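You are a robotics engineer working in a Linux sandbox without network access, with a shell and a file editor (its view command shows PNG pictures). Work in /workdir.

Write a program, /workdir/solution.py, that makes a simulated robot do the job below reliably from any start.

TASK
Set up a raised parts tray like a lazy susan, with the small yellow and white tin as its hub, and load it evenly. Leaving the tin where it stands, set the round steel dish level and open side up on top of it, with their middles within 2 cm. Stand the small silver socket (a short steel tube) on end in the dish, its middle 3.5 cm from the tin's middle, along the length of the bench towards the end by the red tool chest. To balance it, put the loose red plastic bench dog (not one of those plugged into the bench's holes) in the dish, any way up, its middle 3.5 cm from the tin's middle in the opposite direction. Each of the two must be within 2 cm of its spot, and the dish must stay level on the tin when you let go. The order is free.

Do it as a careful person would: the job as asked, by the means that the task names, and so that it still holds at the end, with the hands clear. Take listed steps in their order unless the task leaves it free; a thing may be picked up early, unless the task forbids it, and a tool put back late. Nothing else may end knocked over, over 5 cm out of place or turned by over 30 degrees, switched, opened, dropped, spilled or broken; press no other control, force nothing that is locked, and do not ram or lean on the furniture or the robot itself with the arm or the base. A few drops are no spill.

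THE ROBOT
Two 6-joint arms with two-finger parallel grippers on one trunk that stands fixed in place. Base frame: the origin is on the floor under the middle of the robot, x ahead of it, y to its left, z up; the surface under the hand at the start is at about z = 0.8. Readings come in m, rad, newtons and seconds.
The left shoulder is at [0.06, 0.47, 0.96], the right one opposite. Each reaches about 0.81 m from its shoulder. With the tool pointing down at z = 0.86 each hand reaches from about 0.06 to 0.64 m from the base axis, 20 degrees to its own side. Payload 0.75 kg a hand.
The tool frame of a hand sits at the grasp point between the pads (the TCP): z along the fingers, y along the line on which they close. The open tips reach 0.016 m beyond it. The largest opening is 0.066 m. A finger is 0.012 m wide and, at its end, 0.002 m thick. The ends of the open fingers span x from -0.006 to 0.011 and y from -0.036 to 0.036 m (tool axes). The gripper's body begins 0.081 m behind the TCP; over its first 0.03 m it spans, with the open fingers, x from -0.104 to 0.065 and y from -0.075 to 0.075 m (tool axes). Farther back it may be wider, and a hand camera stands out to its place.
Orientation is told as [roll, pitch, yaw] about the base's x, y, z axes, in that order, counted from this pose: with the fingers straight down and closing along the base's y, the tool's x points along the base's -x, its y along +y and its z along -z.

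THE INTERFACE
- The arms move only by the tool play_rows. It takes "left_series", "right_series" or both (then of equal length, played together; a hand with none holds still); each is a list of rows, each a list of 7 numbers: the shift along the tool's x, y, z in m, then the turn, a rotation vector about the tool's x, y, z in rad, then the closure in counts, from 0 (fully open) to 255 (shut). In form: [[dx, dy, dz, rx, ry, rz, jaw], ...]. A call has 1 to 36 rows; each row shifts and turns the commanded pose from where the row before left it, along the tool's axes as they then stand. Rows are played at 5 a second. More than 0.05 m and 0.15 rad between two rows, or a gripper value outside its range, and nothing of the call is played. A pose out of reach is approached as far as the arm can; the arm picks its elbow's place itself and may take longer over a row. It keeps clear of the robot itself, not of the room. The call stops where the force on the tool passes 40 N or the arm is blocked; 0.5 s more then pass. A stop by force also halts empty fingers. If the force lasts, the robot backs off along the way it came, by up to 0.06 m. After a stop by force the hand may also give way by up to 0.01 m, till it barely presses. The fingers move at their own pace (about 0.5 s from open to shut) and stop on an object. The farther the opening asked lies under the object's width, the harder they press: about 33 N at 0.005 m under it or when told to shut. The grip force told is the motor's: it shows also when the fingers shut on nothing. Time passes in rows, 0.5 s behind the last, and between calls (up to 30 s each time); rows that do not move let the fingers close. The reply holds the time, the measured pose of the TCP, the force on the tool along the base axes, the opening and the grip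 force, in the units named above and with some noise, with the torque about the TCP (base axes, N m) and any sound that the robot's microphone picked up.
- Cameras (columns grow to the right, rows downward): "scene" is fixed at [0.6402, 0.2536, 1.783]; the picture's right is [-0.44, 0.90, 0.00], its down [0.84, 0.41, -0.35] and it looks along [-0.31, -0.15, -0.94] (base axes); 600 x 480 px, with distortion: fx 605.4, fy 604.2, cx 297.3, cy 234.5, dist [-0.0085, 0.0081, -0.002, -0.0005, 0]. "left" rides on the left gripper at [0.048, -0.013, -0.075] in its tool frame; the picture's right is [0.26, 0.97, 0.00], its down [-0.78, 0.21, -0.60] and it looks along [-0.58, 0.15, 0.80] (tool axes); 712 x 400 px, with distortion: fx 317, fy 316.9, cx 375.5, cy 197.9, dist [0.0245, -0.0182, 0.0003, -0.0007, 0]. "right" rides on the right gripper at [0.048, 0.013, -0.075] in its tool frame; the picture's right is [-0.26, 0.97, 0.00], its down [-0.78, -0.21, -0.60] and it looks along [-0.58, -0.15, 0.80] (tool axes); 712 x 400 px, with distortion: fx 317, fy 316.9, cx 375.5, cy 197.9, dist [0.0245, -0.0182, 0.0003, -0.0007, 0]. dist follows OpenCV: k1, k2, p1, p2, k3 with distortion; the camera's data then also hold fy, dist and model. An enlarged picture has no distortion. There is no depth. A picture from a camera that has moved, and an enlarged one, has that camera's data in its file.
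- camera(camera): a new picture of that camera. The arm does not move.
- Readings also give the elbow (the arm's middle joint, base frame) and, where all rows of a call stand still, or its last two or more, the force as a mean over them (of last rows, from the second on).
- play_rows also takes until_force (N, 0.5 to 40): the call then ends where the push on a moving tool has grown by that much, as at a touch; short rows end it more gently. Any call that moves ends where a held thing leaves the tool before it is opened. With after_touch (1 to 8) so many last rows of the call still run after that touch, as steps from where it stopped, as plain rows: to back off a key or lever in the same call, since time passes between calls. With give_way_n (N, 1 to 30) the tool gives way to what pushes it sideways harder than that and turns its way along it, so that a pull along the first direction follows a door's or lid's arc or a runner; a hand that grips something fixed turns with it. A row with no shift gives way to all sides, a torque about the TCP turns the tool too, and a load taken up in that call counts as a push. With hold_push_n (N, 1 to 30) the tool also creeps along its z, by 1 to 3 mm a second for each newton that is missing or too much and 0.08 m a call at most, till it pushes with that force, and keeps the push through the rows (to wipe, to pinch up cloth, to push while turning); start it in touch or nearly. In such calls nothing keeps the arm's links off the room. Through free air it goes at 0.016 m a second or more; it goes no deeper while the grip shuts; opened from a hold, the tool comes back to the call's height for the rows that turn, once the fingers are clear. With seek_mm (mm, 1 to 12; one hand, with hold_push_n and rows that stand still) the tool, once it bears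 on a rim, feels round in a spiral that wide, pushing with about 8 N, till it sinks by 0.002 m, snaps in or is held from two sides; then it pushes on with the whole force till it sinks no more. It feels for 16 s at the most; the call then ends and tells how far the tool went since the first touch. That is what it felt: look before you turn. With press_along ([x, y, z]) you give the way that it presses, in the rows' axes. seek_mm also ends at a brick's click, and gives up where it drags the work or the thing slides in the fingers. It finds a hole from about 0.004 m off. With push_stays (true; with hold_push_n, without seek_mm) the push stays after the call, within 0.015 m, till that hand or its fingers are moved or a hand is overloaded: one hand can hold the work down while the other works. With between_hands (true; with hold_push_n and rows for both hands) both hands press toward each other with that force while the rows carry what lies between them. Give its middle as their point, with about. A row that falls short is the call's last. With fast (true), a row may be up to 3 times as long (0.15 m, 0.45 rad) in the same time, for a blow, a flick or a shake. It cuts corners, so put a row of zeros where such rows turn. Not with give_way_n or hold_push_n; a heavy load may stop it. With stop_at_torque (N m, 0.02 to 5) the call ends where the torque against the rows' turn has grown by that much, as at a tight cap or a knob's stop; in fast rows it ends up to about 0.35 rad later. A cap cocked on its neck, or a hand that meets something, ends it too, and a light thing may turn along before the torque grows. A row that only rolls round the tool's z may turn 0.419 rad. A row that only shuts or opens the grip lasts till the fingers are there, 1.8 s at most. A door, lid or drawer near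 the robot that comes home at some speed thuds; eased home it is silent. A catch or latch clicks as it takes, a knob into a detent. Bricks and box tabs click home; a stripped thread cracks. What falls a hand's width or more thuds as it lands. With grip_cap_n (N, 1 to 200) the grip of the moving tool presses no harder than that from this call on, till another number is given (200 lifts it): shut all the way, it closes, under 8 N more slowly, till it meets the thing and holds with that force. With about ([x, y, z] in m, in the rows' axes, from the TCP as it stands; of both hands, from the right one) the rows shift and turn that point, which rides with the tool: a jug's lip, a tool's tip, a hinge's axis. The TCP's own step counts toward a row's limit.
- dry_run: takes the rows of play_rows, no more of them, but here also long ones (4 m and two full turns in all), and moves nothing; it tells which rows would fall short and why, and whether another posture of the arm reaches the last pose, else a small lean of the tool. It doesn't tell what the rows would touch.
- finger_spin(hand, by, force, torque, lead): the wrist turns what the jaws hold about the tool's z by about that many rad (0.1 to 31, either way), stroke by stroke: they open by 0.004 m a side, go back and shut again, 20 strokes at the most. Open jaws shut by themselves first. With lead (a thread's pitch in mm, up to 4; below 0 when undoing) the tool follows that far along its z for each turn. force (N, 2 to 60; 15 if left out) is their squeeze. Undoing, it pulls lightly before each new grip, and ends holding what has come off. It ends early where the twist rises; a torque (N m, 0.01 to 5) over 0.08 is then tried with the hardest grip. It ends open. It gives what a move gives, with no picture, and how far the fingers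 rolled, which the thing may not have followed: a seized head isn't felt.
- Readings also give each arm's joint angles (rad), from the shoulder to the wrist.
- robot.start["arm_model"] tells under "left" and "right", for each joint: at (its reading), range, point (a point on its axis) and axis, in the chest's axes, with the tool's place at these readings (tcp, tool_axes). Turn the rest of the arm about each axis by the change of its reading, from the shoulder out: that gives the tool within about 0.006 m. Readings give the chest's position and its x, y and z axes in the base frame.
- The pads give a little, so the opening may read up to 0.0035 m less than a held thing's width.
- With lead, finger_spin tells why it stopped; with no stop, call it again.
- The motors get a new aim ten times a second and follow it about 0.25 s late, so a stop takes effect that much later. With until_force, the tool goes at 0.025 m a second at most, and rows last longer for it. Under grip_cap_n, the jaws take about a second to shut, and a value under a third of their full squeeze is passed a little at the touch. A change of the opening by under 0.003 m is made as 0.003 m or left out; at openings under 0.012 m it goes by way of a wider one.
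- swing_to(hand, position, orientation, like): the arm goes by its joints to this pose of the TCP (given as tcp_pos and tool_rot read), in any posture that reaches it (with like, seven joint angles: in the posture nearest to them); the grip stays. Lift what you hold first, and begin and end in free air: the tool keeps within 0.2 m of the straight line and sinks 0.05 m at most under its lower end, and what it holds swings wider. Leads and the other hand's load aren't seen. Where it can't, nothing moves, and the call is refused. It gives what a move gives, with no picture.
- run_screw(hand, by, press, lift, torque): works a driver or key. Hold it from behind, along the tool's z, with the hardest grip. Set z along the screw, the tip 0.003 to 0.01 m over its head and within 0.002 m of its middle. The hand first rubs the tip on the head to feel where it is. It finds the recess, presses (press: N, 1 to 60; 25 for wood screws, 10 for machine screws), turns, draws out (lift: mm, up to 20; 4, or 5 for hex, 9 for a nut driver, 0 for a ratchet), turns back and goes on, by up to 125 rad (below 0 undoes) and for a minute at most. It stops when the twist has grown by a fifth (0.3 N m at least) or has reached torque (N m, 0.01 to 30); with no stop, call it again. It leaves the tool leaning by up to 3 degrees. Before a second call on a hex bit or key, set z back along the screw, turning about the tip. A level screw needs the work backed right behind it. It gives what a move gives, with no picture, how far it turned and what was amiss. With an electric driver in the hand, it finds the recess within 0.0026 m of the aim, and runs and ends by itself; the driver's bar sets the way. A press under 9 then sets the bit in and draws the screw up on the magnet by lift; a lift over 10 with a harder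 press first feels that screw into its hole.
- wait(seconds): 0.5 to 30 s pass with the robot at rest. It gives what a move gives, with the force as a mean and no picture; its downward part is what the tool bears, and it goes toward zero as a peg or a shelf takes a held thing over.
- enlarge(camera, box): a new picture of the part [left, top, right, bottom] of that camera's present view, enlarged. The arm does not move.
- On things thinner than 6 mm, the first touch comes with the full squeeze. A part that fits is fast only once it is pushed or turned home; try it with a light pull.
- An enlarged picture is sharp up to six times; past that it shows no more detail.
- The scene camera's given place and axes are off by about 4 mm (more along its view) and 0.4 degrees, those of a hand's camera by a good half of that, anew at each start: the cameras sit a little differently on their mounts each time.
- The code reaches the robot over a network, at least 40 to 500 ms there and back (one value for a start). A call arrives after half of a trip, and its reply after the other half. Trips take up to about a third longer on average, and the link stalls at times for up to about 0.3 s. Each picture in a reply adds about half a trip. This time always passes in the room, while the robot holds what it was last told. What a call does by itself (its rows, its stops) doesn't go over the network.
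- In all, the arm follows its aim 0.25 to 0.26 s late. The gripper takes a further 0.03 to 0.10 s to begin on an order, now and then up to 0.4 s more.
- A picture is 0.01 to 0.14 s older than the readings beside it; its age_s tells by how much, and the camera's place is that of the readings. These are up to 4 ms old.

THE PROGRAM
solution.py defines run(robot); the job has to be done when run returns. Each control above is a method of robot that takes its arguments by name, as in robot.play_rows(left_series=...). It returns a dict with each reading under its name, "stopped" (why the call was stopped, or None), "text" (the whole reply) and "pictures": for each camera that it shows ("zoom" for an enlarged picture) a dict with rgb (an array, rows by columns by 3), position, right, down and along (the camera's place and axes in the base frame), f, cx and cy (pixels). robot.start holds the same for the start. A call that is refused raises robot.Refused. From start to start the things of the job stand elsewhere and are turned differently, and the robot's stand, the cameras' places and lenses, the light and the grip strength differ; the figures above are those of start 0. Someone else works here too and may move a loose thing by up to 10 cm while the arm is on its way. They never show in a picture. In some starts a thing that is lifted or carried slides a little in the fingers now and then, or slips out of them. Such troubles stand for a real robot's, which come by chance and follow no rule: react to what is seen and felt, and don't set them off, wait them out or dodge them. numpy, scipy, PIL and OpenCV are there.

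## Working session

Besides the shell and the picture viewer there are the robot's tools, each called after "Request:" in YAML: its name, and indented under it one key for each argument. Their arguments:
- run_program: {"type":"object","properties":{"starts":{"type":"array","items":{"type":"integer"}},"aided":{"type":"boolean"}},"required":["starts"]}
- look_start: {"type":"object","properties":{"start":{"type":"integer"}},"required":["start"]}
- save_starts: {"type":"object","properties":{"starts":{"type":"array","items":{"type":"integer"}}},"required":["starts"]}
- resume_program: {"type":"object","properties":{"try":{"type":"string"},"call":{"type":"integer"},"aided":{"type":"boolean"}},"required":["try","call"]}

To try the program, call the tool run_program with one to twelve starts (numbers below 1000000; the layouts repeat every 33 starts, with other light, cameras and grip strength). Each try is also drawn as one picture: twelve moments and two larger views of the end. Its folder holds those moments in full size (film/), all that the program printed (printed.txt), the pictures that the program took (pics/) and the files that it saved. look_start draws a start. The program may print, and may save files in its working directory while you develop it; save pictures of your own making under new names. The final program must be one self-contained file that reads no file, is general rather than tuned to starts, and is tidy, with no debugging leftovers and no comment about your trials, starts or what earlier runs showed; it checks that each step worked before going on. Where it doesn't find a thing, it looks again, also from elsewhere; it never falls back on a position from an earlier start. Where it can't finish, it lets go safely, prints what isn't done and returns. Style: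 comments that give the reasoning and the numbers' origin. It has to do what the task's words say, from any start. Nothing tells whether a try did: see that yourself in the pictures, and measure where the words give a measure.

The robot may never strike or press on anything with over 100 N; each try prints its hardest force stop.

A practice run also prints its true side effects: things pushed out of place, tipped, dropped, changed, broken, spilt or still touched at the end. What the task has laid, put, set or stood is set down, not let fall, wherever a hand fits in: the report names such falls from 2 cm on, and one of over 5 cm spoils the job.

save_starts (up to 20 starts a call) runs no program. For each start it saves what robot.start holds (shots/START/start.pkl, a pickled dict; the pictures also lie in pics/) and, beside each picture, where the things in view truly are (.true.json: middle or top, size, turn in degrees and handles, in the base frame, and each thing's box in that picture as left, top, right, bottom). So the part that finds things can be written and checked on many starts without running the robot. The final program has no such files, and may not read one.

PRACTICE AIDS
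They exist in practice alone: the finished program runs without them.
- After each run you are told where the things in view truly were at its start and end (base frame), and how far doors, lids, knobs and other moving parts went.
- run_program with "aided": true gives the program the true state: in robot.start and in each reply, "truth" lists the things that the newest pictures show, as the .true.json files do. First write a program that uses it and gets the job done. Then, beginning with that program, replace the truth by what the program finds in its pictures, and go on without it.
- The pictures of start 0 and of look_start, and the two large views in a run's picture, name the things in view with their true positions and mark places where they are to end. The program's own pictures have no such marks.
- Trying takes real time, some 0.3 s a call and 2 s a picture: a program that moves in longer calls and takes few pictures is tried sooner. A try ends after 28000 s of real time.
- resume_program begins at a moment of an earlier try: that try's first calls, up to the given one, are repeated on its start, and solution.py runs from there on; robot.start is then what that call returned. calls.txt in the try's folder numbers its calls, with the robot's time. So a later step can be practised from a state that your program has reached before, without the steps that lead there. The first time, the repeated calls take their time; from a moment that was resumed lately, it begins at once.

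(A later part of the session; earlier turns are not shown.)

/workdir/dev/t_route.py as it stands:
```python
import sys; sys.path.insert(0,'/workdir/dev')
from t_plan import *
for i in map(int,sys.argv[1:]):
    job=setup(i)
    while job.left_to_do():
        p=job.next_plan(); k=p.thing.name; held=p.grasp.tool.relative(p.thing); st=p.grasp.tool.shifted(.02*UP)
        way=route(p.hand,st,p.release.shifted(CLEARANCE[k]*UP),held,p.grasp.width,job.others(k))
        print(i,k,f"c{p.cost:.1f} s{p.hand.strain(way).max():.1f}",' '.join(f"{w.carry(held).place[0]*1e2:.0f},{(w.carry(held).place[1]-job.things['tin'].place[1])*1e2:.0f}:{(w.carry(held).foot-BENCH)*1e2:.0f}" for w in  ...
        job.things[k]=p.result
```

```bash
cd /workdir && grep -H "DROP" runs/*/printed.txt | sed 's#runs/##; s#/printed.txt##' | head -100
```

```text
023_start12:DROP h 0.14 tilt 0 from [0.394, -0.436] by [ 32. -29.] z 0.814
023_start12:DROP h 0.09 tilt 90 from [0.394, -0.439] by [ -3. -33.] z 0.82
023_start12:DROP h 0.03 tilt 178 from [0.396, -0.44] by [-13.  -6.] z 0.82
023_start12:DROP h 0.14 tilt 180 from [0.394, -0.438] by [ 21. -32.] z 0.813
023_start12:DROP h 0.09 tilt 91 from [0.391, -0.438] by [ 402. -326.] z 0.014
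023_start38:DROP h 0.14 tilt 1 from [0.438, -0.38] by [-88. -22.] z 0.808
023_start38:DROP h 0.03 tilt 90 from [0.4, -0.419] by [ -4. -10.] z 0.809
023_start38:DROP h 0.14 tilt 90 from [0.4, -0.418] by [0. 0.] z 0.809
023_start38:DROP h 0.09 tilt 91 from [0.4, -0.419] by [-5. -9.] z 0.808
023_start38:DROP h 0.03 tilt 90 from [0.401, -0.416] by [17. 29.] z 0.808
023_start38:DROP h 0.14 tilt 90 from [0.4, -0.419] by [ 1. -1.] z 0.808
023_start38:DROP h 0.03 tilt 90 from [0.399, -0.418] by [0. 0.] z 0.808
023_start38:DROP h 0.14 tilt 90 from [0.398, -0.42] by [1. 0.] z 0.808
023_start38:DROP h 0.09 tilt 89 from [0.4, -0.42] by [0. 0.] z 0.808
023_start38:DROP h 0.03 tilt 90 from [0.4, -0.42] by [-1.  0.] z 0.808
023_start45:DROP h 0.14 tilt 1 from [0.397, -0.375] by [22. -8.] z 0.808
023_start45:DROP h 0.09 tilt 90 from [0.421, -0.413] by [3. 0.] z 0.808
023_start45:DROP h 0.03 tilt 90 from [0.419, -0.416] by [-5. -9.] z 0.808
023_start45:DROP h 0.14 tilt 90 from [0.42, -0.413] by [-16. -28.] z 0.808
023_start45:DROP h 0.09 tilt 90 from [0.42, -0.432] by [0. 0.] z 0.808
023_start45:DROP h 0.03 tilt 90 from [0.42, -0.433] by [ 17. -17.] z 0.808
023_start45:DROP h 0.14 tilt 88 from [0.42, -0.433] by [  92. -131.] z 0.809
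023_start45:DROP h 0.09 tilt 11 from [0.421, -0.473] by [0. 0.] z 0.906
023_start45:DROP h 0.03 tilt 180 from [0.419, -0.434] by [0. 0.] z 0.844
023_start45:DROP h 0.14 tilt 179 from [0.419, -0.435] by [21. -7.] z 0.808
023_start45:DROP h 0.09 tilt 2 from [0.42, -0.433] by [-23.  -8.] z 0.809
023_start45:DROP h 0.03 tilt 90 from [0.42, -0.433] by [0. 1.] z 0.809
023_start5:DROP h 0.09 tilt 91 from [0.396, -0.422] by [292. 738.] z 0.013
026_start12:DROP off 0.07 dish rel tin [-12. 111. -15.] tilt 0 tin moved [  3. -30.   0.] tilt 0
026_start12:DROP off 0.11 dish rel tin [  1. 123. -15.] tilt 0 tin moved [  2. -10.   0.] tilt 0
026_start12:DROP off 0.04 dish rel tin [ 54.  97. -15.] tilt 0 tin moved [-4. -9.  0.] tilt 0
026_start18:DROP off 0.06 dish rel tin [-33. 113. -15.] tilt 0 tin moved [  3. -27.   0.] tilt 0
026_start18:DROP off 0.1 dish rel tin [ -4. 158. -15.] tilt 0 tin moved [ -1. -46.   0.] tilt 0
026_start18:DROP off 0.08 dish rel tin [  3. 110. -15.] tilt 0 tin moved [  2. -19.   0.] tilt 0
026_start5:DROP off 0.05 dish rel tin [-27. 107. -15.] tilt 0 tin moved [  3. -10.   0.] tilt 0
026_start5:DROP off 0.03 dish rel tin [-60.  92. -15.] tilt 0 tin moved [ 8. -7.  0.] tilt 0
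026_start8:DROP off 0.08 dish rel tin [ -8. 117. -15.] tilt 0 tin moved [  2. -19.   0.] tilt 0
026_start8:DROP off 0.045 dish rel tin [ -8. 111. -15.] tilt 0 tin moved [  2. -13.   0.] tilt 0
026_start8:DROP off 0.065 dish rel tin [  1. 111. -15.] tilt 0 tin moved [ -1. -29.   0.] tilt 0
```

```bash
cd /workdir && (python dev/t_route.py $(seq 0 16) > /tmp/routes_a.txt 2>&1 & python dev/t_route.py $(seq 17 32) > /tmp/routes_b.txt 2>&1; wait); cat /tmp/routes_a.txt /tmp/routes_b.txt | cut -c1-230
```

```text
0 dish c0.9 s0.0 47,32:5 44,30:5 44,28:5 44,26:5 44,24:5 44,22:5 44,20:5 44,18:5 44,16:8 43,14:11 43,13:12 42,11:12 42,9:12 41,8:12 41,6:12 41,4:12 40,3:12 40,1:12 40,0:12 40,-0:12
0 dog c1.5 s0.7 50,-26:3 49,-24:3 48,-22:3 47,-20:3 47,-18:3 46,-16:5 45,-15:8 44,-13:11 43,-11:14 42,-9:14 41,-7:14 40,-5:14 40,-4:14 40,-4:11
0 socket c2.7 s1.1 52,-18:3 51,-16:3 50,-15:3 49,-13:5 48,-11:8 47,-10:11 46,-8:14 46,-7:14 45,-5:15 44,-4:16 43,-2:16 42,-1:16 41,1:16 40,2:15 40,3:14 40,4:11
1 dog c0.8 s0.1 36,-11:3 39,-12:3 39,-14:3 39,-15:3 40,-17:3 40,-17:3
1 dish c0.9 s0.0 38,31:5 39,29:5 39,27:5 39,25:5 39,23:5 39,21:5 39,19:5 39,17:6 39,15:9 39,13:11 39,11:12 39,9:12 39,7:12 39,5:12 37,2:12 34,-0:12 34,0:12
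1 dog c1.3 s0.6 40,-17:3 39,-15:5 39,-13:8 39,-12:11 39,-11:13 39,-9:14 39,-8:14 39,-7:14 37,-6:14 36,-4:14 34,-4:14 34,-4:11
1 socket c1.3 s0.5 52,-4:7 51,-4:8 50,-3:8 49,-3:8 48,-2:8 46,-2:11 45,-1:14 44,-0:14 44,0:14 44,1:14 44,1:13 44,2:14 43,2:14 41,3:14 40,3:14 39,3:14 39,3:14 37,3:14 34,4:14 34,4:11
2 dish c0.9 s0.0 43,28:5 43,26:5 42,24:5 42,22:5 41,20:5 40,18:5 40,16:7 39,15:10 39,13:11 39,11:12 39,9:12 39,8:12 39,6:12 39,5:12 38,3:12 36,1:12 34,0:12 34,0:12
2 dog c1.0 s0.5 45,-17:3 44,-16:3 44,-15:3 44,-14:4 43,-14:4 43,-13:5 42,-12:6 41,-11:8 41,-10:11 40,-9:14 39,-8:14 39,-7:14 39,-7:14 39,-6:14 38,-5:14 36,-4:14 34,-4:14 34,-4:11
2 socket c1.3 s0.8 49,-25:3 48,-23:3 47,-21:3 46,-19:3 45,-17:3 44,-15:5 43,-13:8 42,-11:11 41,-9:14 40,-8:14 39,-6:15 38,-4:16 37,-2:16 36,-0:16 35,2:15 34,4:15 34,4:11
3 dog c0.7 s0.2 34,-8:7 37,-9:7 39,-10:4 39,-12:3 39,-13:3 40,-14:3 40,-14:3
3 dish c0.9 s0.0 37,27:5 39,25:5 39,23:5 39,21:5 39,19:5 39,17:6 39,15:9 39,13:12 39,11:12 39,9:12 39,7:12 39,4:12 37,2:12 34,-0:12 34,0:12
3 dog c1.2 s0.4 40,-14:5 39,-13:8 39,-12:11 39,-10:13 39,-9:14 39,-8:14 39,-7:14 38,-6:14 36,-5:14 34,-3:14 34,-3:11
3 socket c2.1 s0.8 52,-16:3 51,-15:3 49,-13:3 48,-12:6 47,-10:7 45,-8:10 44,-7:13 42,-5:14 41,-4:14 40,-2:15 38,-1:15 37,1:15 35,2:15 34,3:12 34,4:11
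4 dish c0.9 s0.0 34,18:6 35,16:7 37,15:10 39,13:11 39,11:12 39,10:12 39,8:12 39,7:12 39,5:12 37,3:12 35,2:12 34,-0:12 34,-0:12
4 dog c1.1 s0.5 39,-30:3 39,-29:3 39,-27:3 39,-25:3 39,-23:3 39,-21:3 39,-20:3 39,-18:3 39,-16:5 39,-14:8 39,-12:11 39,-11:13 39,-9:14 38,-7:14 36,-5:14 34,-4:14 34,-4:11
4 socket c1.8 s0.5 49,-6:7 46,-5:9 44,-4:12 44,-3:14 44,-2:14 42,-1:14 41,-1:14 39,0:14 39,1:14 39,2:14 37,3:14 34,4:13 34,3:11
5 dish c0.9 s0.1 44,17:5 44,15:8 43,12:11 42,10:12 41,8:12 40,6:12 39,4:12 39,2:12 35,0:12 35,-0:12
5 dog c0.7 s0.0 34,-27:3 36,-25:3 38,-23:3 39,-22:3 39,-20:3 39,-18:3 39,-16:5 39,-14:8 39,-13:11 39,-11:14 39,-9:14 39,-7:14 37,-5:14 35,-4:14 35,-4:11
5 socket c0.5 s0.0 52,-17:3 48,-16:4 45,-14:6 44,-13:7 44,-11:7 44,-10:10 44,-8:13 43,-7:14 42,-5:14 41,-4:14 40,-2:15 39,-1:15 39,1:15 38,2:14 35,4:12 35,4:11
6 dish c1.9 s1.0 50,33:5 51,31:5 52,29:5 53,27:5 53,25:5 54,23:5 54,21:5 54,18:5 54,16:7 54,14:10 54,12:12 53,9:12 52,7:12 51,5:12 50,3:12 48,2:12 47,0:12 47,0:12
6 dog c0.8 s0.0 55,-25:3 53,-23:4 51,-22:4 48,-20:4 46,-18:3 44,-16:5 44,-15:8 44,-13:11 44,-11:14 44,-10:14 44,-8:14 45,-7:14 46,-5:14 47,-4:14 47,-4:11
6 socket c0.9 s0.6 53,-19:4 51,-17:5 48,-15:8 46,-13:11 44,-11:14 44,-9:15 44,-7:16 44,-6:16 44,-4:16 44,-2:16 44,-0:15 46,2:15 47,3:15 47,4:11
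7 dog c0.9 s0.2 45,-10:3 44,-11:3 42,-12:3 41,-13:3 40,-14:3 39,-16:3 38,-17:3 38,-17:3
7 dish c0.9 s0.0 51,25:5 49,23:5 46,21:5 44,19:5 44,17:7 44,16:10 44,14:11 44,12:12 44,10:12 44,9:12 44,7:12 44,5:12 43,3:12 43,2:12 42,0:12 42,-0:12
7 dog c1.3 s0.4 38,-17:3 39,-15:6 39,-14:9 39,-12:12 40,-11:14 40,-9:14 41,-8:14 41,-6:14 42,-5:14 42,-3:14 42,-4:11
7 socket c2.2 s0.8 56,-26:3 55,-24:3 54,-23:3 53,-21:3 52,-19:3 52,-17:3 51,-16:4 50,-14:7 49,-12:10 48,-10:13 48,-9:14 47,-7:15 46,-5:15 45,-3:16 45,-2:16 44,0:16 43,2:15 42,3:14 42,4:11
8 dish c0.9 s0.0 46,14:11 44,13:12 44,11:12 44,10:12 44,9:12 43,7:12 43,6:12 42,4:12 42,3:12 41,1:12 40,0:12 40,0:12
8 dog c0.9 s0.0 36,-22:3 38,-21:3 39,-19:3 39,-18:3 39,-16:5 39,-15:8 39,-13:11 39,-12:13 39,-10:14 40,-9:14 40,-7:14 40,-6:14 40,-5:14 40,-4:14 40,-4:11
8 socket c0.9 s0.3 49,-18:3 46,-16:5 44,-14:8 44,-13:11 44,-11:14 44,-9:14 44,-8:15 44,-6:15 43,-4:16 43,-3:16 42,-1:16 42,0:16 41,2:15 40,4:14 40,4:11
9 socket c0.6 s0.1 48,-21:3 45,-20:3 44,-20:3 43,-19:3 41,-18:3 39,-18:3 39,-17:3 39,-17:3 36,-16:3 32,-15:3 32,-15:3
9 dish c0.9 s0.0 35,21:5 36,19:5 38,18:5 39,16:6 39,15:9 39,13:11 39,12:12 39,10:12 39,9:12 39,7:12 39,6:12 38,4:12 37,3:12 35,1:12 34,0:12 34,0:12
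9 dog c2.3 s1.0 43,-12:8 42,-11:11 41,-10:13 40,-9:14 39,-8:14 38,-7:14 37,-6:14 36,-6:14 36,-5:14 35,-4:14 34,-4:13 34,-4:11
9 socket c0.9 s0.5 32,-15:7 33,-14:10 34,-12:13 35,-10:15 36,-9:16 36,-7:16 36,-5:16 36,-3:16 36,-2:16 35,0:16 35,2:15 34,4:14 34,4:11
10 dish c0.9 s0.0 35,25:5 37,23:5 38,21:5 39,19:5 39,18:5 39,16:6 39,14:9 39,12:11 39,11:12 39,9:12 39,8:12 39,6:12 37,5:12 36,3:12 34,1:12 32,-0:12 32,-0:12
10 dog c0.8 s0.2 40,-11:10 39,-10:11 39,-9:13 39,-8:14 39,-7:14 39,-6:14 37,-5:14 34,-4:14 32,-4:14 32,-4:11
10 socket c1.1 s0.2 46,-24:3 44,-23:3 44,-21:3 43,-19:3 42,-17:3 42,-15:3 41,-14:5 40,-12:8 39,-10:11 39,-8:14 39,-7:14 39,-5:14 39,-3:14 39,-2:14 38,0:14 35,2:14 32,4:12 32,4:11
11 dish c0.9 s0.0 47,17:5 44,15:5 44,14:5 44,12:8 42,11:11 41,10:12 40,8:12 39,7:12 39,5:12 39,4:12 39,3:12 36,1:12 33,0:12 33,-0:12
11 dog c0.7 s0.0 41,-16:3 40,-15:4 39,-13:7 39,-12:10 39,-10:12 39,-9:14 39,-8:14 38,-6:14 35,-5:14 33,-4:14 33,-4:11
11 socket c0.9 s0.5 52,-19:3 50,-18:3 48,-16:3 46,-15:3 46,-13:5 45,-11:6 44,-10:8 43,-8:11 42,-7:14 41,-5:14 39,-4:14 39,-2:14 38,-1:14 37,1:14 35,2:13 33,4:12 33,4:11
12 dish c0.9 s0.1 40,36:5 40,34:5 39,32:5 39,30:5 39,28:5 39,26:5 39,25:5 39,23:5 39,21:5 39,19:5 39,17:5 39,15:8 39,13:11 39,11:12 39,9:12 39,8:12 39,6:12 38,4:12 36,2:12 33,0:12 33,0:12
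12 dog c0.6 s0.0 32,-20:3 33,-18:3 35,-16:4 37,-15:5 39,-13:8 39,-12:11 39,-10:14 38,-8:14 36,-7:14 35,-5:14 33,-4:14 33,-4:11
12 socket c0.5 s0.0 49,-7:6 46,-6:9 44,-5:10 44,-4:13 43,-3:14 42,-2:14 41,-1:14 39,-0:14 39,1:14 39,2:14 37,3:14 33,4:13 33,4:11
13 socket c0.6 s0.0 55,-21:3 51,-20:3 47,-19:3 44,-19:3 44,-18:3 44,-17:3 43,-16:3 41,-16:3 40,-15:3 39,-14:3 39,-13:3 36,-13:3 32,-12:3 32,-12:3
13 dish c0.9 s0.1 44,23:5 44,21:5 44,19:5 44,18:5 44,16:8 44,14:11 44,12:12 44,10:12 44,9:12 44,7:12 44,5:12 44,3:12 47,2:12 49,-0:12 49,-0:12
13 dog c2.3 s0.6 48,-34:3 48,-32:3 48,-30:3 48,-28:3 48,-26:3 48,-24:3 48,-22:3 48,-20:3 48,-18:4 48,-16:7 48,-14:10 48,-12:13 49,-11:14 49,-9:14 49,-7:14 49,-5:14 49,-4:14 49,-4:11
13 socket c1.3 s0.4 32,-12:6 35,-11:7 38,-9:8 39,-8:9 39,-7:10 39,-6:13 40,-5:14 41,-4:14 42,-2:14 44,-1:14 44,-0:14 44,1:14 46,2:14 49,4:12 49,4:11
14 dish c0.9 s0.0 39,16:9 39,14:11 39,13:12 39,11:12 39,9:12 39,8:12 39,6:12 39,5:12 39,3:12 39,2:12 39,0:12 39,0:12
14 dog c1.4 s0.1 43,-12:10 43,-11:13 42,-10:14 41,-9:14 41,-7:14 40,-6:14 40,-5:14 39,-4:14 39,-4:11
14 socket c1.7 s0.7 46,-29:3 46,-27:3 45,-26:3 45,-24:3 44,-22:3 44,-20:3 44,-18:3 43,-17:5 43,-15:8 42,-13:11 42,-11:14 42,-9:15 41,-7:16 41,-6:16 40,-4:16 40,-2:16 40,-0:16 39,2:15 39,3:12 39,4:11
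15 socket c0.5 s0.2 53,-10:4 50,-9:7 47,-7:10 44,-6:10 44,-4:10 44,-3:10 44,-1:10 44,0:10 43,2:10 42,3:10 41,5:10 39,6:10 39,8:7 39,9:4 39,11:3 38,12:3 35,14:3 32,16:3 32,16:3
15 dish c0.9 s0.0 48,19:5 46,17:8 44,15:11 44,13:12 44,11:12 44,9:12 44,8:12 44,6:12 44,4:12 44,2:12 44,0:12 44,0:12
15 dog c0.7 s0.0 29,-26:3 32,-24:3 34,-23:3 37,-21:3 39,-20:3 39,-18:3 39,-17:3 39,-15:4 39,-14:7 39,-12:10 39,-11:13 40,-9:14 41,-8:14 42,-6:14 43,-5:14 44,-4:14 44,-4:11
15 socket c0.6 s0.0 32,16:6 35,14:6 38,13:6 39,12:8 39,11:11 39,10:14 39,8:14 41,7:14 42,6:14 43,5:14 44,4:14 44,4:11
16 dish c0.9 s0.0 41,16:8 41,14:11 41,13:12 41,11:12 41,9:12 40,7:12 40,5:12 40,4:12 39,2:12 39,0:12 39,0:12
16 dog c1.1 s0.4 33,-31:3 35,-28:3 38,-26:3 39,-24:3 39,-22:3 39,-20:3 39,-17:6 39,-15:9 39,-13:12 39,-11:14 39,-9:14 39,-7:14 39,-5:14 39,-4:14 39,-4:11
16 socket c1.9 s0.4 45,-11:13 44,-9:14 43,-8:15 43,-6:15 42,-4:16 42,-3:16 41,-1:16 40,0:16 40,2:15 39,3:14 39,4:11
17 dog c0.7 s0.1 37,-11:4 39,-9:7 39,-7:10 39,-5:10 39,-3:10 39,-1:10 39,1:10 39,3:10 39,5:10 39,7:10 39,8:8 39,10:5 39,12:3 39,14:3 39,16:3 37,18:3 34,20:3 32,22:3 32,22:3
17 dish c0.9 s0.2 45,31:5 44,29:5 44,27:6 43,25:8 43,23:8 42,21:9 42,19:9 41,17:9 41,15:9 40,14:12 40,12:12 39,10:12 39,8:12 39,6:12 39,4:12 39,2:12 37,-0:12 37,-0:12
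17 dog c0.7 s0.1 32,22:3 34,20:3 36,18:3 39,17:5 39,15:8 39,13:11 39,11:14 39,9:14 39,7:14 39,6:14 39,4:14 39,2:14 39,0:12 38,-2:12 37,-4:12 37,-4:11
17 socket c0.5 s0.0 50,-10:8 48,-9:11 45,-8:14 44,-7:14 44,-6:14 44,-5:14 44,-4:14 43,-3:14 42,-2:15 41,-1:15 40,-0:15 39,1:15 39,2:15 39,3:12 37,4:12 37,4:11
18 dish c0.9 s0.1 38,19:5 39,17:5 39,15:7 39,14:10 39,12:12 39,10:12 39,9:12 39,7:12 39,5:12 37,3:12 35,2:12 33,0:12 33,0:12
18 dog c0.7 s0.0 32,-29:3 34,-27:3 36,-26:3 38,-24:3 39,-22:3 39,-20:3 39,-18:3 39,-16:4 39,-15:7 39,-13:10 39,-11:13 38,-9:14 36,-7:14 35,-5:14 33,-4:14 33,-4:11
18 socket c0.6 s0.1 51,-26:3 48,-24:3 45,-22:3 44,-21:3 44,-19:3 44,-18:3 44,-16:3 44,-14:6 43,-13:6 42,-11:9 41,-9:12 40,-8:14 39,-6:14 39,-5:14 39,-3:14 39,-1:14 39,0:14 36,2:14 33,4:12 33,4:11
19 socket c0.7 s0.2 50,-7:3 47,-8:3 44,-9:3 44,-9:3 43,-10:3 41,-10:3 39,-11:3 39,-12:3 39,-12:3 36,-13:3 32,-13:3 32,-13:3
19 dish c0.9 s0.0 45,31:5 44,30:5 44,28:5 44,27:5 44,25:5 44,23:5 44,22:5 44,20:5 44,18:5 43,16:8 43,14:11 43,12:12 43,10:12 42,8:12 42,6:12 42,4:12 41,2:12 41,0:12 41,0:12
19 dog c1.4 s0.4 38,-22:3 39,-21:3 39,-20:4 39,-18:5 39,-17:5 39,-15:5 39,-14:8 40,-12:11 40,-11:14 40,-9:14 40,-8:14 41,-6:14 41,-5:14 41,-4:14 41,-4:11
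19 socket c0.5 s0.1 32,-13:8 35,-12:11 37,-10:14 39,-9:15 39,-7:15 39,-6:16 39,-4:16 39,-3:16 39,-1:16 39,0:16 40,2:15 41,4:14 41,4:11
20 dish c1.2 s0.5 37,32:5 39,30:5 39,29:5 39,27:5 39,25:5 40,23:5 40,21:5 41,19:5 41,18:5 42,16:8 42,14:11 43,12:12 43,10:12 44,9:12 44,7:12 44,5:12 44,3:12 44,2:12 46,0:12 46,0:12
20 dog c0.8 s0.0 38,-13:8 39,-12:11 40,-11:13 41,-9:14 42,-8:14 43,-7:14 44,-6:14 44,-5:14 46,-4:14 46,-4:11
20 socket c1.1 s0.2 53,-15:8 50,-13:11 47,-11:14 45,-9:15 44,-8:16 44,-6:16 44,-4:16 44,-2:16 44,-0:16 45,2:15 46,4:15 46,4:11
21 socket c0.6 s0.0 52,-29:5 48,-28:5 44,-26:3 44,-25:3 44,-24:3 44,-23:3 42,-21:3 40,-20:3 39,-19:3 39,-17:3 39,-16:3 36,-15:3 32,-13:3 32,-13:3
21 dish c0.9 s0.0 50,18:5 47,17:5 44,15:8 44,14:11 44,12:12 44,11:12 44,9:12 44,8:12 43,6:12 42,4:12 41,3:12 40,1:12 39,0:12 39,0:12
21 dog c2.6 s0.5 57,-31:3 53,-28:3 49,-25:3 45,-23:3 44,-20:3 44,-17:5 44,-15:8 44,-12:11 44,-10:14 43,-8:14 41,-6:14 39,-4:14 39,-4:11
21 socket c0.6 s0.4 32,-13:8 34,-12:11 35,-10:14 36,-9:15 37,-7:16 37,-6:16 37,-4:16 38,-3:16 38,-1:16 38,0:16 39,2:16 39,4:15 39,4:11
22 dish c0.9 s0.0 43,28:5 43,26:5 44,24:5 44,22:5 44,19:5 44,17:7 44,15:10 44,13:12 44,11:12 44,9:12 44,7:12 44,4:12 45,2:12 47,0:12 47,0:12
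22 dog c1.2 s0.1 36,-25:3 39,-23:3 39,-22:3 39,-20:3 39,-19:3 40,-17:5 41,-16:5 42,-14:8 42,-13:11 43,-11:14 44,-10:14 44,-8:14 44,-7:14 45,-5:14 47,-3:14 47,-4:11
22 socket c2.0 s0.5 50,-22:4 49,-20:6 48,-19:7 47,-17:7 46,-15:7 44,-14:8 44,-12:11 44,-10:14 44,-9:14 44,-7:15 44,-5:16 44,-4:16 44,-2:16 45,-1:16 46,1:16 46,2:15 47,4:14 47,4:11
23 socket c0.5 s0.0 51,-24:3 48,-23:3 44,-22:3 44,-20:3 44,-19:5 43,-18:5 42,-17:5 40,-16:3 39,-15:3 39,-14:3 39,-13:3 36,-12:3 32,-11:3 32,-11:3
23 dish c0.9 s0.0 41,30:5 41,28:5 42,26:5 42,25:5 43,23:5 43,21:5 44,19:5 44,18:5 44,16:7 44,14:10 44,12:12 44,11:12 44,9:12 44,7:12 44,5:12 44,4:12 47,2:12 49,-0:12 49,0:12
23 dog c1.9 s0.6 47,-14:8 47,-13:11 47,-11:14 48,-10:14 48,-9:14 48,-7:14 49,-6:14 49,-5:14 49,-4:14 49,-4:11
23 socket c1.3 s0.4 32,-11:6 35,-10:7 38,-9:8 39,-7:9 39,-6:10 39,-5:13 40,-4:14 41,-3:14 43,-2:14 44,-1:14 44,0:14 44,1:14 46,2:14 49,4:12 49,4:11
24 dish c1.4 s0.8 47,33:5 48,31:5 48,29:5 48,27:5 48,25:5 48,23:5 48,21:5 48,19:5 49,17:8 49,14:11 49,12:12 49,10:12 49,8:12 49,6:12 49,4:12 49,2:12 49,-0:12 49,0:12
24 dog c0.6 s0.0 38,-28:3 39,-26:3 39,-25:3 40,-23:3 41,-21:3 41,-20:3 42,-18:3 43,-17:3 44,-15:5 44,-13:8 44,-12:11 44,-10:14 44,-8:14 44,-7:14 47,-5:14 49,-4:14 49,-4:11
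24 socket c1.1 s0.0 52,-11:14 50,-9:15 48,-7:16 46,-6:16 45,-4:16 44,-3:14 46,-1:15 47,0:15 48,2:15 49,4:14 49,4:11
25 dish c0.9 s0.2 39,24:5 39,22:5 39,20:5 39,19:5 39,17:5 39,15:5 39,14:8 39,12:11 39,10:12 39,8:12 39,7:12 38,5:12 35,3:12 33,2:12 31,0:12 31,0:12
25 dog c0.7 s0.0 32,-17:3 34,-16:3 35,-14:5 36,-13:8 38,-11:11 38,-10:14 36,-8:14 34,-7:14 32,-5:14 31,-4:14 31,-4:11
25 socket c0.7 s0.0 42,-20:3 41,-18:3 40,-16:5 39,-14:6 39,-12:7 39,-11:8 39,-9:11 39,-7:14 39,-5:14 39,-4:14 39,-2:14 36,-0:14 34,2:14 31,4:12 31,4:11
26 dog c1.1 s0.1 43,-8:3 44,-10:3 44,-12:3 44,-14:3 44,-16:3 44,-17:3 46,-19:3 46,-19:2
26 socket c1.1 s0.1 51,-4:3 48,-3:5 44,-2:5 44,-0:5 44,1:5 44,2:4 42,4:4 41,5:4 39,7:4 39,8:3 39,10:3 39,11:3 36,13:3 32,15:3 32,15:3
26 dish c0.9 s0.0 46,23:5 44,22:5 44,20:5 44,19:5 44,17:5 43,16:7 42,14:10 41,12:12 41,11:12 40,9:12 39,7:12 39,6:12 39,4:12 39,2:12 36,0:12 36,0:12
26 dog c1.3 s0.6 46,-19:3 44,-17:3 44,-16:5 43,-14:8 41,-12:11 40,-10:14 39,-9:14 38,-7:14 38,-5:14 36,-4:14 36,-4:11
26 socket c0.7 s0.0 32,15:5 34,13:8 36,12:11 38,11:14 39,9:14 39,8:14 38,6:14 37,5:14 36,4:14 36,4:11
27 dish c0.9 s0.0 43,26:5 43,24:5 43,22:5 43,20:5 43,18:7 43,15:10 43,13:12 43,11:12 42,8:12 42,5:12 41,3:12 40,0:12 40,0:12
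27 dog c1.1 s0.3 36,-30:3 38,-28:3 39,-26:3 39,-24:3 39,-22:3 39,-20:3 39,-18:3 39,-16:6 39,-14:9 39,-13:12 39,-11:14 39,-9:14 39,-7:14 40,-5:14 40,-4:14 40,-4:11
27 socket c1.7 s0.9 48,-28:3 48,-26:3 47,-24:3 47,-23:3 46,-21:3 46,-19:3 45,-17:4 45,-15:7 44,-13:10 44,-11:13 43,-10:15 43,-8:16 42,-6:16 42,-4:16 41,-2:16 41,-0:16 40,2:16 40,4:14 40,4:11
28 socket c0.6 s0.2 57,-5:7 54,-4:10 50,-3:10 46,-2:10 44,-0:10 44,1:10 44,2:10 44,3:10 43,4:10 41,5:10 39,6:9 39,7:6 39,8:3 36,9:3 32,10:3 32,10:3
28 dish c0.9 s0.0 43,20:5 43,18:5 44,16:8 44,14:11 44,12:12 44,10:12 44,8:12 44,6:12 44,4:12 44,2:12 46,0:12 46,0:12
28 dog c0.7 s0.0 47,-27:3 45,-25:3 44,-24:3 44,-22:3 44,-20:3 44,-18:3 44,-16:6 44,-14:9 44,-13:12 44,-11:14 44,-9:14 44,-7:14 44,-5:14 46,-4:14 46,-4:11
28 socket c0.7 s0.0 32,10:7 35,10:10 38,9:13 39,8:14 39,8:14 39,7:14 40,6:14 42,6:14 43,5:14 44,4:14 46,4:13 46,4:11
29 socket c1.1 s0.3 52,-19:7 48,-18:7 44,-18:7 44,-18:7 44,-18:7 42,-17:7 40,-17:7 39,-17:5 39,-17:3 36,-16:3 32,-16:3 32,-16:3
29 dish c0.9 s0.0 49,24:5 47,23:5 45,22:5 44,21:5 44,20:5 44,19:5 44,17:5 43,16:5 43,15:7 42,13:10 41,12:11 40,11:12 39,9:12 39,8:12 39,6:12 39,5:12 39,3:12 37,2:12 34,0:12 34,0:12
29 dog c1.7 s0.5 45,-17:3 44,-15:3 43,-14:6 42,-12:9 40,-11:12 39,-9:14 39,-8:14 39,-6:14 37,-5:14 34,-4:14 34,-4:11
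29 socket c0.8 s0.2 32,-16:7 34,-15:8 36,-13:8 37,-11:11 39,-10:14 39,-8:14 39,-6:14 39,-5:14 39,-3:15 39,-2:15 37,0:15 36,2:15 34,4:12 34,4:11
30 dog c0.6 s0.0 44,-8:6 43,-9:6 42,-11:3 41,-13:3 40,-14:3 39,-16:3 38,-17:3 38,-17:3
30 dish c0.9 s0.1 41,19:5 41,17:7 41,15:10 41,13:12 41,12:12 41,10:12 42,8:12 42,7:12 42,5:12 42,3:12 42,2:12 42,0:12 42,0:12
30 dog c0.8 s0.0 38,-17:3 39,-16:5 39,-14:8 39,-13:11 40,-11:14 40,-10:14 41,-8:14 41,-7:14 41,-5:14 42,-4:14 42,-4:11
30 socket c1.1 s0.2 52,-13:10 49,-11:13 46,-10:15 44,-8:16 44,-6:16 44,-5:16 44,-3:16 44,-1:16 44,0:16 43,2:15 42,3:14 42,4:11
31 socket c1.0 s0.2 52,-17:3 48,-17:3 44,-16:3 44,-16:3 44,-16:3 42,-15:3 40,-15:3 39,-15:3 39,-14:3 36,-14:3 32,-14:3 32,-14:3
31 dish c0.9 s0.0 44,24:5 44,23:5 44,21:5 44,19:5 43,17:8 43,15:11 43,13:12 43,11:12 42,10:12 42,8:12 42,6:12 42,5:12 41,3:12 41,2:12 41,-0:12 41,-0:12
31 dog c2.4 s0.7 38,-22:3 38,-21:3 38,-20:5 39,-18:6 39,-17:7 39,-15:7 39,-14:8 40,-13:11 40,-11:14 40,-10:14 40,-8:14 41,-7:14 41,-5:14 41,-3:14 41,-4:11
31 socket c0.8 s0.4 32,-14:8 35,-12:11 37,-11:14 39,-9:15 39,-8:16 39,-6:16 39,-4:16 39,-3:16 39,-1:16 39,0:16 40,2:15 41,4:12 41,4:11
32 dog c0.8 s0.0 31,-2:10 34,-4:10 37,-5:10 39,-7:10 39,-8:9 39,-10:6 39,-12:3 39,-13:3 40,-15:3 40,-15:3
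32 dish c0.9 s0.0 40,25:5 40,23:5 40,22:5 40,20:5 40,18:5 40,16:8 39,14:11 39,13:12 39,11:12 39,9:12 39,7:12 39,5:12 39,4:12 39,2:12 39,0:12 39,-0:12
32 dog c0.8 s0.1 40,-15:7 40,-14:10 40,-12:13 40,-11:14 39,-9:14 39,-8:14 39,-6:14 39,-5:14 39,-3:14 39,-4:11
32 socket c1.1 s0.3 47,-20:3 45,-18:3 44,-16:4 44,-14:7 44,-13:10 44,-11:13 43,-9:14 43,-7:15 42,-5:16 41,-4:16 41,-2:16 40,-0:16 39,2:16 39,4:14 39,4:11
```

```bash
cd /workdir && for d in runs/01[7-9]* runs/02[0-8]*; do if grep -q "STOPPED.*held thing left" $d/trace.txt 2>/dev/null; then echo "=== $d"; grep -E "PLAN|SET_DOWN|STOPPED|HELD|MOVED|SURVEYED|follow|SOUND" $d/trace.txt | grep -B4 -A7 "STOPPED.*held thing left" | grep -v "^--" | sed 's/ err .*//; s/ | true.*//' | cut -c1-170; fi; done | head -300
```

```text
=== runs/017_start10
[230.1 c124 p53]   HELD dog [-8.4 -0.3 14.9] lean 87 width 44.1
[230.1 c124 p53] SET_DOWN
[234.4 c125 p53]  follow right n 2 to [425.  -78.9 857.3]
[234.4 c126 p54]   HELD dog [ 1.  -1.  43.6] lean 72 width 44.1
[237.5 c127 p54] STOPPED stopped in row 1 (right hand): the held thing left the tool; the commanded pose is now the measured one
[239.7 c128 p54]  follow right n 3 to [413.6 -81.7 913.9]
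[245.2 c129 p54]  follow right n 21 to [  59.9 -220.  1049.9]
[246.3 c134 p58] SURVEYED dish 0.82 [-1.6  0.8  0.5] tin 0.84 [-0.1  0.3  0. ] dog 1.03 [ 0.2  1.7 -0.5] socket 1.14 [0.1 2.4 0. ]
[246.3 c134 p58] PLAN dog right cost 0.78 spot [ 360. -200.  800.] tilt 0 width 0.044
[259.1 c136 p58]  follow right n 23 to [421.4 -82.2 911. ]
[266.6 c139 p59]  follow right n 4 to [421.7 -82.1 881. ]
[269.5 c141 p60]  follow right n 1 to [421.6 -82.  851. ]
=== runs/017_start11
[222.0 c115 p58]  follow right n 1 to [ 372.6 -140.1  821.6]
[228.0 c118 p59]  follow right n 1 to [ 373.9 -139.8  841.9]
[228.0 c119 p60]   HELD dog [-1.7  0.7 36. ] lean 86 width 44.2
[228.0 c119 p60] SET_DOWN
[232.2 c120 p60] STOPPED stopped in row 1 (right hand): the held thing left the tool; the commanded pose is now the measured one
[234.6 c121 p60]  follow right n 3 to [ 395.2 -146.8  906.5]
[240.4 c122 p60]  follow right n 23 to [  60.  -219.9 1050. ]
[241.6 c126 p63] SURVEYED tin 0.84 [0. 2. 0.] dish 0.62 [-0.   0.1  0. ] dog 0.88 [0.4 1.  0.5] socket 0.80 [ 0.2 -0.4  0.2]
[241.6 c126 p63] PLAN dog right cost 1.39 spot [ 320. -160.  800.] tilt 20 width 0.044
[255.8 c128 p63]  follow right n 25 to [ 405.2 -150.6  906.1]
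[263.0 c131 p64]  follow right n 4 to [ 395.  -147.1  878. ]
[266.3 c133 p65]  follow right n 1 to [ 385.5 -143.2  849.8]
=== runs/019_start13
[ 29.4 c23 p15]  follow right n 1 to [ 544.8 -167.6  821.4]
[ 34.0 c26 p16]  follow right n 1 to [ 546.9 -165.9  842.8]
[ 34.0 c27 p17]   HELD socket [ 6.1 -0.   7.8] lean 0 width 17.4
[ 34.0 c27 p17] SET_DOWN
[ 37.2 c28 p17] STOPPED stopped in row 6 (right hand): the held thing left the tool; the commanded pose is now the measured one
[ 39.2 c29 p17]  follow right n 3 to [ 470.7 -132.5  914.8]
[ 44.7 c30 p17]  follow right n 23 to [  60.  -219.8 1050.1]
[ 45.6 c44 p30] SURVEYED dish 0.84 [0.3 0.5 0. ] tin 0.80 [-0.3  0.2  0. ] dog 0.96 [-0.1  0.4  0.5] socket 0.92 [-0. -0.  0.]
[ 45.6 c44 p30] PLAN dish left cost 0.92 spot [483.9  40.8 872. ] tilt 20 width 0.002
[ 60.4 c46 p30]  follow left n 19 to [383.9 180.1 918.9]
[ 64.9 c49 p31]  follow left n 4 to [389.  188.8 890.7]
[ 67.2 c51 p32]  follow left n 1 to [394.4 197.5 862.5]
=== runs/019_start36
[ 31.3 c27 p17]   HELD dog [ 2.4 -0.5 17.2] lean 2 width 27.0
[ 31.3 c27 p17] SET_DOWN
[ 33.5 c28 p17]  follow right n 1 to [336.6   7.  908.1]
[ 33.5 c29 p18]   HELD dog [13.2  4.4 43.8] lean 25 width 12.6
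[ 35.4 c30 p18] STOPPED stopped in row 1 (right hand): the held thing left the tool; the commanded pose is now the measured one
[ 37.3 c31 p18]  follow right n 3 to [341.8  -3.  972.4]
[ 42.1 c32 p18]  follow right n 20 to [  60.1 -220.1 1050. ]
[ 42.9 c37 p22] SURVEYED dish 0.71 [ 0.4 -2.1  0. ] tin 0.71 [-0.1 -0.3  0. ] dog 0.93 [0.2 0.4 0.5] socket 1.10 [-0.7  0.6  0. ]
[ 42.9 c37 p22] PLAN dish left cost 0.91 spot [337.1  83.7 872. ] tilt 20 width 0.002
[ 51.4 c39 p22]  follow left n 18 to [346.  250.3 918.9]
[ 55.8 c42 p23]  follow left n 4 to [348.4 261.4 890.7]
[ 57.9 c44 p24]  follow left n 1 to [351.1 271.1 862.5]
[ 60.2 c46 p25]  follow left n 1 to [353.5 281.1 834.3]
[ 64.0 c49 p26]  follow left n 1 to [353.9 282.5 854. ]
[ 64.0 c51 p28]   HELD dish [ 2.  61.1 37.7] lean 2 width 2.2
[ 64.0 c51 p28] SET_DOWN
[ 68.2 c52 p28] STOPPED stopped in row 6 (left hand): the held thing left the tool; the commanded pose is now the measured one
[ 70.1 c53 p28]  follow left n 3 to [334.6 222.5 958.7]
[ 74.1 c54 p28]  follow left n 16 to [  60.1  219.9 1050. ]
[ 74.9 c59 p32] SURVEYED dish 0.70 [ 1.  -1.3  0. ] tin 0.71 [-0.1 -0.3  0. ] dog 0.93 [0.1 0.4 0.5] socket 1.10 [-0.7  0.6  0. ]
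[ 74.9 c59 p32] PLAN dish left cost 0.91 spot [337.1  83.7 872. ] tilt 20 width 0.002
[ 83.9 c61 p32]  follow left n 18 to [341.6 240.1 918.9]
[ 88.1 c64 p33]  follow left n 4 to [343.4 250.8 890.7]
[ 90.5 c66 p34]  follow left n 1 to [345.2 260.8 862.5]
[ 92.7 c68 p35]  follow left n 1 to [349.6 270.4 834.3]
[ 96.3 c71 p36]  follow left n 1 to [352.5 270.9 853.3]
[ 96.3 c73 p38]   HELD dish [ 9.5 60.5 34.6] lean 1 width 2.2
[ 96.3 c73 p38] SET_DOWN
[101.2 c74 p38] STOPPED stopped in row 10 (left hand): the held thing left the tool; the commanded pose is now the measured one
[105.2 c75 p38]  follow left n 16 to [  60.1  219.9 1050. ]
[106.0 c89 p51] SURVEYED dish 0.73 [ 0.8 -0.8  0. ] tin 0.72 [-0.2  0.   0. ] dog 0.93 [0.1 0.4 0.5] socket 1.10 [-0.7  0.6  0. ]
[106.0 c89 p51] PLAN dish left cost 0.90 spot [336.9  83.9 872. ] tilt 20 width 0.002
[118.2 c91 p51]  follow left n 21 to [348.9 336.4 918.9]
[122.5 c94 p52]  follow left n 4 to [347.9 325.4 890.7]
[124.6 c96 p53]  follow left n 1 to [347.8 315.  862.5]
[126.8 c98 p54]  follow left n 1 to [349.6 305.  834.3]
=== runs/020_start100
[233.6 c140 p55]   HELD dog [ 5.2 -0.6 17.3] lean 2 width 27.0
[233.6 c140 p55] SET_DOWN
[236.4 c141 p55]  follow right n 2 to [378.9 -82.3 877.9]
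[236.4 c142 p56]   HELD dog [ 5.  -0.5 18.1] lean 3 width 27.0
[240.3 c143 p56] STOPPED stopped in row 8 (right hand): the held thing left the tool; the commanded pose is now the measured one
[245.5 c144 p56]  follow right n 21 to [  60.1 -220.  1049.9]
[261.8 c157 p66]  follow right n 29 to [ 450. -300.  970.]
[269.7 c159 p67]  follow right n 29 to [  60.1 -220.  1049.9]
[277.9 c162 p67]  follow right n 24 to [ 450. -370.  970.]
[285.1 c164 p68]  follow right n 24 to [  60.1 -220.  1049.9]
[293.7 c167 p68]  follow left n 24 to [450. 370. 970.]
[301.6 c169 p69]  follow left n 24 to [  60.1  220.  1049.9]
=== runs/022_start177
[175.9 c102 p42]   HELD dog [ 1.2 -0.3 14.9] lean 1 width 26.9
[175.9 c102 p42] SET_DOWN
[178.9 c103 p42]  follow right n 3 to [ 324.1 -410.1  875.1]
[178.9 c104 p43]   HELD dog [ 1.  -0.4 15.2] lean 1 width 26.9
[183.3 c105 p43] STOPPED stopped in row 8 (right hand): the held thing left the tool; the commanded pose is now the measured one
[183.3 c105 p43] SOUND heard: thud
[187.9 c106 p43] MOVED bench dog [0.105, -0.447, 0.079] -> [-0.035, -0.257, 0.017] tilt 61 since pic 43
[187.9 c106 p43]  follow right n 18 to [  60.2 -220.  1050. ]
[205.0 c118 p52]  follow right n 29 to [ 450. -300.  970.]
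[213.0 c120 p53]  follow right n 29 to [  60.2 -220.  1050. ]
[221.5 c123 p53]  follow right n 24 to [ 450. -370.  970.]
[228.8 c125 p54]  follow right n 24 to [  60.2 -220.  1050. ]
=== runs/023_start38
[137.8 c70 p34]  follow right n 1 to [ 352.7 -403.7  851. ]
[140.1 c72 p35]  follow right n 1 to [ 352.5 -404.3  821. ]
[144.9 c75 p36]  follow right n 1 to [ 350.4 -404.9  841. ]
[144.9 c76 p37]   HELD socket [ 0.8  0.  12. ] lean 90 width 9.4
[146.5 c77 p37] STOPPED stopped in row 1 (right hand): the held thing left the tool; the commanded pose is now the measured one
[148.6 c78 p37]  follow right n 3 to [ 353.  -404.1  904. ]
[153.7 c79 p37]  follow right n 21 to [  60.1 -220.  1050. ]
[166.8 c90 p45]  follow right n 34 to [ 450. -700.  970.]
[175.4 c92 p46]  follow right n 34 to [  60.1 -220.  1050. ]
[183.7 c95 p46]  follow right n 24 to [ 450. -370.  970.]
[190.5 c97 p47]  follow right n 24 to [  60.1 -220.  1050. ]
[198.8 c100 p47]  follow left n 24 to [450. 370. 970.]
[917.4 c415 p179]  follow right n 1 to [ 404.1 -423.7  851. ]
[919.7 c417 p180]  follow right n 1 to [ 404.  -423.9  821. ]
[924.6 c420 p181]  follow right n 1 to [ 403.9 -424.6  840.3]
[924.6 c421 p182]   HELD socket [ 3.2  0.  11.3] lean 90 width 9.4
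[926.2 c422 p182] STOPPED stopped in row 1 (right hand): the held thing left the tool; the commanded pose is now the measured one
[928.3 c423 p182]  follow right n 3 to [ 405.1 -424.2  902.2]
[934.0 c424 p182]  follow right n 24 to [  60.1 -220.  1050. ]
[947.1 c435 p190]  follow right n 34 to [ 450. -700.  970.]
[955.5 c437 p191]  follow right n 34 to [  60.1 -220.  1050. ]
[963.7 c440 p191]  follow right n 24 to [ 450. -370.  970.]
[970.2 c442 p192]  follow right n 24 to [  60.1 -220.  1050. ]
[978.4 c445 p192]  follow left n 24 to [450. 370. 970.]
=== runs/024_start199
[194.4 c106 p43]  follow right n 1 to [ 438.8 -158.4  836.8]
[199.7 c109 p44]  follow right n 1 to [ 437.9 -157.3  855.3]
[199.7 c110 p45]   HELD dog [ 6.6 -0.4 15.2] lean 2 width 27.0
[199.7 c110 p45] SET_DOWN
[204.0 c111 p45] STOPPED stopped in row 7 (right hand): the held thing left the tool; the commanded pose is now the measured one
[206.3 c112 p45]  follow right n 3 to [412.9 -95.1 936.3]
[211.8 c113 p45]  follow right n 22 to [  60.  -219.8 1050.1]
[212.9 c126 p57] SURVEYED tin 0.74 [-1.  1.  0.] dish 0.78 [-0.8  0.7  0. ] dog 1.03 [ 0.9 -1.4 -0.5] socket 1.04 [ 1.1 -0.4  0. ]
[212.9 c126 p57] PLAN dog right cost 1.29 spot [343.7  44.4 886. ] tilt 20 width 0.027
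[232.2 c128 p57]  follow right n 24 to [ 424.8 -120.1  921.4]
[238.6 c131 p58]  follow right n 4 to [ 419.9 -111.6  893.2]
[241.5 c133 p59]  follow right n 1 to [ 415.  -102.5  865. ]
=== runs/025_start214
[147.2 c97 p39]  follow right n 1 to [447.7 -85.3 818.6]
[151.8 c100 p40]  follow right n 1 to [447.2 -85.1 837.4]
[151.8 c101 p41]   HELD socket [ 3.2 -0.   5.8] lean 0 width 15.8
[151.8 c101 p41] SET_DOWN
[154.9 c102 p41] STOPPED stopped in row 7 (right hand): the held thing left the tool; the commanded pose is now the measured one
[154.9 c102 p41] SOUND heard: thud, thud
[161.8 c103 p41] MOVED thirteen millimetre socket [0.72, -0.245, 0.075] -> [0.568, -0.619, 0.008] tilt 90 since pic 41
[161.8 c103 p41] SOUND heard: thud
[161.8 c103 p41]  follow right n 30 to [  59.8 -219.9 1050.1]
[183.1 c126 p61]  follow right n 29 to [ 450. -300.  970.]
[190.9 c128 p62]  follow right n 29 to [  59.8 -219.9 1050.1]
[198.9 c131 p62]  follow right n 24 to [ 450. -370.  970.]
=== runs/026_start5
[ 66.7 c51 p31]  follow left n 1 to [375.1  61.6 862.5]
[ 69.0 c53 p32]  follow left n 1 to [370.4  52.5 834.3]
[ 73.1 c56 p33]  follow left n 1 to [368.1  51.8 853.9]
[ 73.1 c58 p35]   HELD dish [ -3.6 -60.4  34.6] lean 2 width 2.2
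[ 77.6 c59 p35] STOPPED stopped in row 6 (left hand): the held thing left the tool; the commanded pose is now the measured one
[ 82.7 c60 p35]  follow left n 21 to [  60.1  220.  1050.2]
[ 83.5 c65 p39] SURVEYED dish 0.76 [1.1 0.4 0. ] tin 0.81 [-0.2 -0.1  0. ] dog 0.96 [ 0.1 -1.   0.5] socket 1.12 [ 0.9 -0.7  0. ]
[ 91.6 c67 p39]  follow right n 15 to [255.5 -36.7 918.9]
[ 95.9 c70 p40]  follow right n 4 to [263.4 -29.9 890.7]
[ 98.4 c72 p41]  follow right n 1 to [272.8 -25.7 862.5]
[101.1 c74 p42]  follow right n 1 to [281.2 -20.1 834.3]
[105.6 c77 p43]  follow right n 1 to [281.1 -18.8 854.3]
=== runs/027_start231
[ 36.4 c26 p16]   HELD dish [-1.5 61.4 36. ] lean 1 width 2.5
[ 36.4 c26 p16] SET_DOWN
[ 41.8 c27 p16]  follow left n 7 to [380.6 223.5 881.2]
[ 41.8 c29 p18]   HELD dish [ 6.5 49.9 68. ] lean 16 width 3.1
[ 47.1 c31 p19] STOPPED stopped in row 6 (left hand): the held thing left the tool; the commanded pose is now the measured one
[ 51.5 c32 p19]  follow left n 17 to [  60.   220.1 1050. ]
[ 52.6 c44 p30] SURVEYED dish 0.81 [-0.2  0.7  0. ] tin 0.75 [-0. -0.  0.] dog 0.99 [ 1.3 -1.2  0.5] socket 1.09 [ 1.1 -0.6  0. ]
[ 52.6 c44 p30] PLAN dish left cost 0.90 spot [394.6  68.7 872. ] tilt 20 width 0.002
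[ 69.8 c46 p30]  follow left n 28 to [470.1 347.4 918.9]
[ 74.7 c49 p31]  follow left n 4 to [465.2 337.7 890.7]
[ 77.5 c51 p32]  follow left n 1 to [460.7 328.6 862.5]
[ 80.3 c53 p33]  follow left n 1 to [454.9 320.2 834.3]
=== runs/027_start237
[118.3 c69 p32]  follow right n 1 to [ 556.5 -368.5  836.5]
[123.2 c72 p33]  follow right n 1 to [ 556.6 -369.9  856.8]
[123.2 c73 p34]   HELD dog [ 4.9  0.  14.5] lean 2 width 27.1
[123.2 c73 p34] SET_DOWN
[127.3 c74 p34] STOPPED stopped in row 6 (right hand): the held thing left the tool; the commanded pose is now the measured one
[129.4 c75 p34]  follow right n 3 to [ 446.8 -296.1  927.6]
[134.7 c76 p34]  follow right n 22 to [  60. -220. 1050.]
[135.6 c80 p37] SURVEYED tin 0.67 [-1.  1.  0.] dish 0.79 [-0.3  0.2  0. ] dog 0.88 [-3.4 -2.   3.5] socket 1.15 [ 0.3 -0.5  0. ]
[135.6 c80 p37] PLAN dog right cost 0.63 spot [ 474.1 -152.3  886. ] tilt 10 width 0.019
[147.2 c82 p37]  follow right n 25 to [ 498.  -344.7  924.1]
[154.0 c85 p38]  follow right n 8 to [ 496.9 -332.4  885.8]
[156.6 c87 p39]  follow right n 1 to [ 502.2 -334.5  856.3]
=== runs/027_start248
[168.5 c111 p49]  follow right n 22 to [388.5   9.7 925.1]
[174.3 c114 p50]  follow right n 4 to [393.1  12.2 895.6]
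[176.6 c116 p51]  follow right n 1 to [397.8  14.4 866. ]
[179.0 c118 p52]  follow right n 1 to [402.6  16.7 836.5]
[185.1 c121 p53] STOPPED stopped in row 4 (right hand): the held thing left the tool; the commanded pose is now the measured one
[186.4 c122 p53] STOPPED stopped in row 1 (right hand): the held thing left the tool; the commanded pose is now the measured one
[188.4 c123 p53]  follow right n 3 to [393.5  13.6 937.2]
[193.6 c124 p53]  follow right n 21 to [  60.1 -220.  1050. ]
[194.4 c136 p64] SURVEYED tin 0.78 [-2.9 -0.9  0. ] dish 0.73 [-0.7  0.4  0. ] dog 0.95 [ 0.8 -1.1  0. ] socket 1.09 [-0.5 -0.1  0. ]
[194.4 c136 p64] PLAN dog right cost 1.11 spot [ 379.5 -260.   886. ] tilt 10 width 0.041
[207.6 c138 p64]  follow right n 22 to [406.1 -16.5 914.1]
[213.5 c141 p65]  follow right n 4 to [410.5 -13.6 884.6]
[215.9 c143 p66]  follow right n 1 to [414.8 -10.5 855. ]
=== runs/028_start11
[201.7 c120 p52]   HELD dog [ 6.4 -0.3 10.2] lean 72 width 18.8
[201.7 c120 p52] SET_DOWN
[204.6 c121 p52]  follow right n 3 to [ 444.6 -131.9  872.6]
[204.6 c122 p53] SET_DOWN
[206.9 c123 p53] STOPPED stopped in row 1 (right hand): the held thing left the tool; the commanded pose is now the measured one
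[209.0 c124 p53]  follow right n 3 to [ 437.  -131.5  931.5]
[214.4 c125 p53]  follow right n 22 to [  60.  -219.9 1050. ]
[215.3 c137 p64] SURVEYED tin 0.84 [-2.  2.  0.] dish 0.62 [-0.2  0.   0. ] dog 0.97 [-1.6  0.9  0.5] socket 1.06 [-1.9  1.8  0. ]
[215.3 c137 p64] PLAN dog right cost 0.70 spot [328.9 -39.4 886. ] tilt 10 width 0.019
[230.3 c139 p64]  follow right n 23 to [ 432.9 -123.   924.1]
[236.6 c142 p65]  follow right n 4 to [ 430.1 -118.1  894.6]
[239.1 c144 p66]  follow right n 1 to [ 427.6 -113.8  865. ]
```

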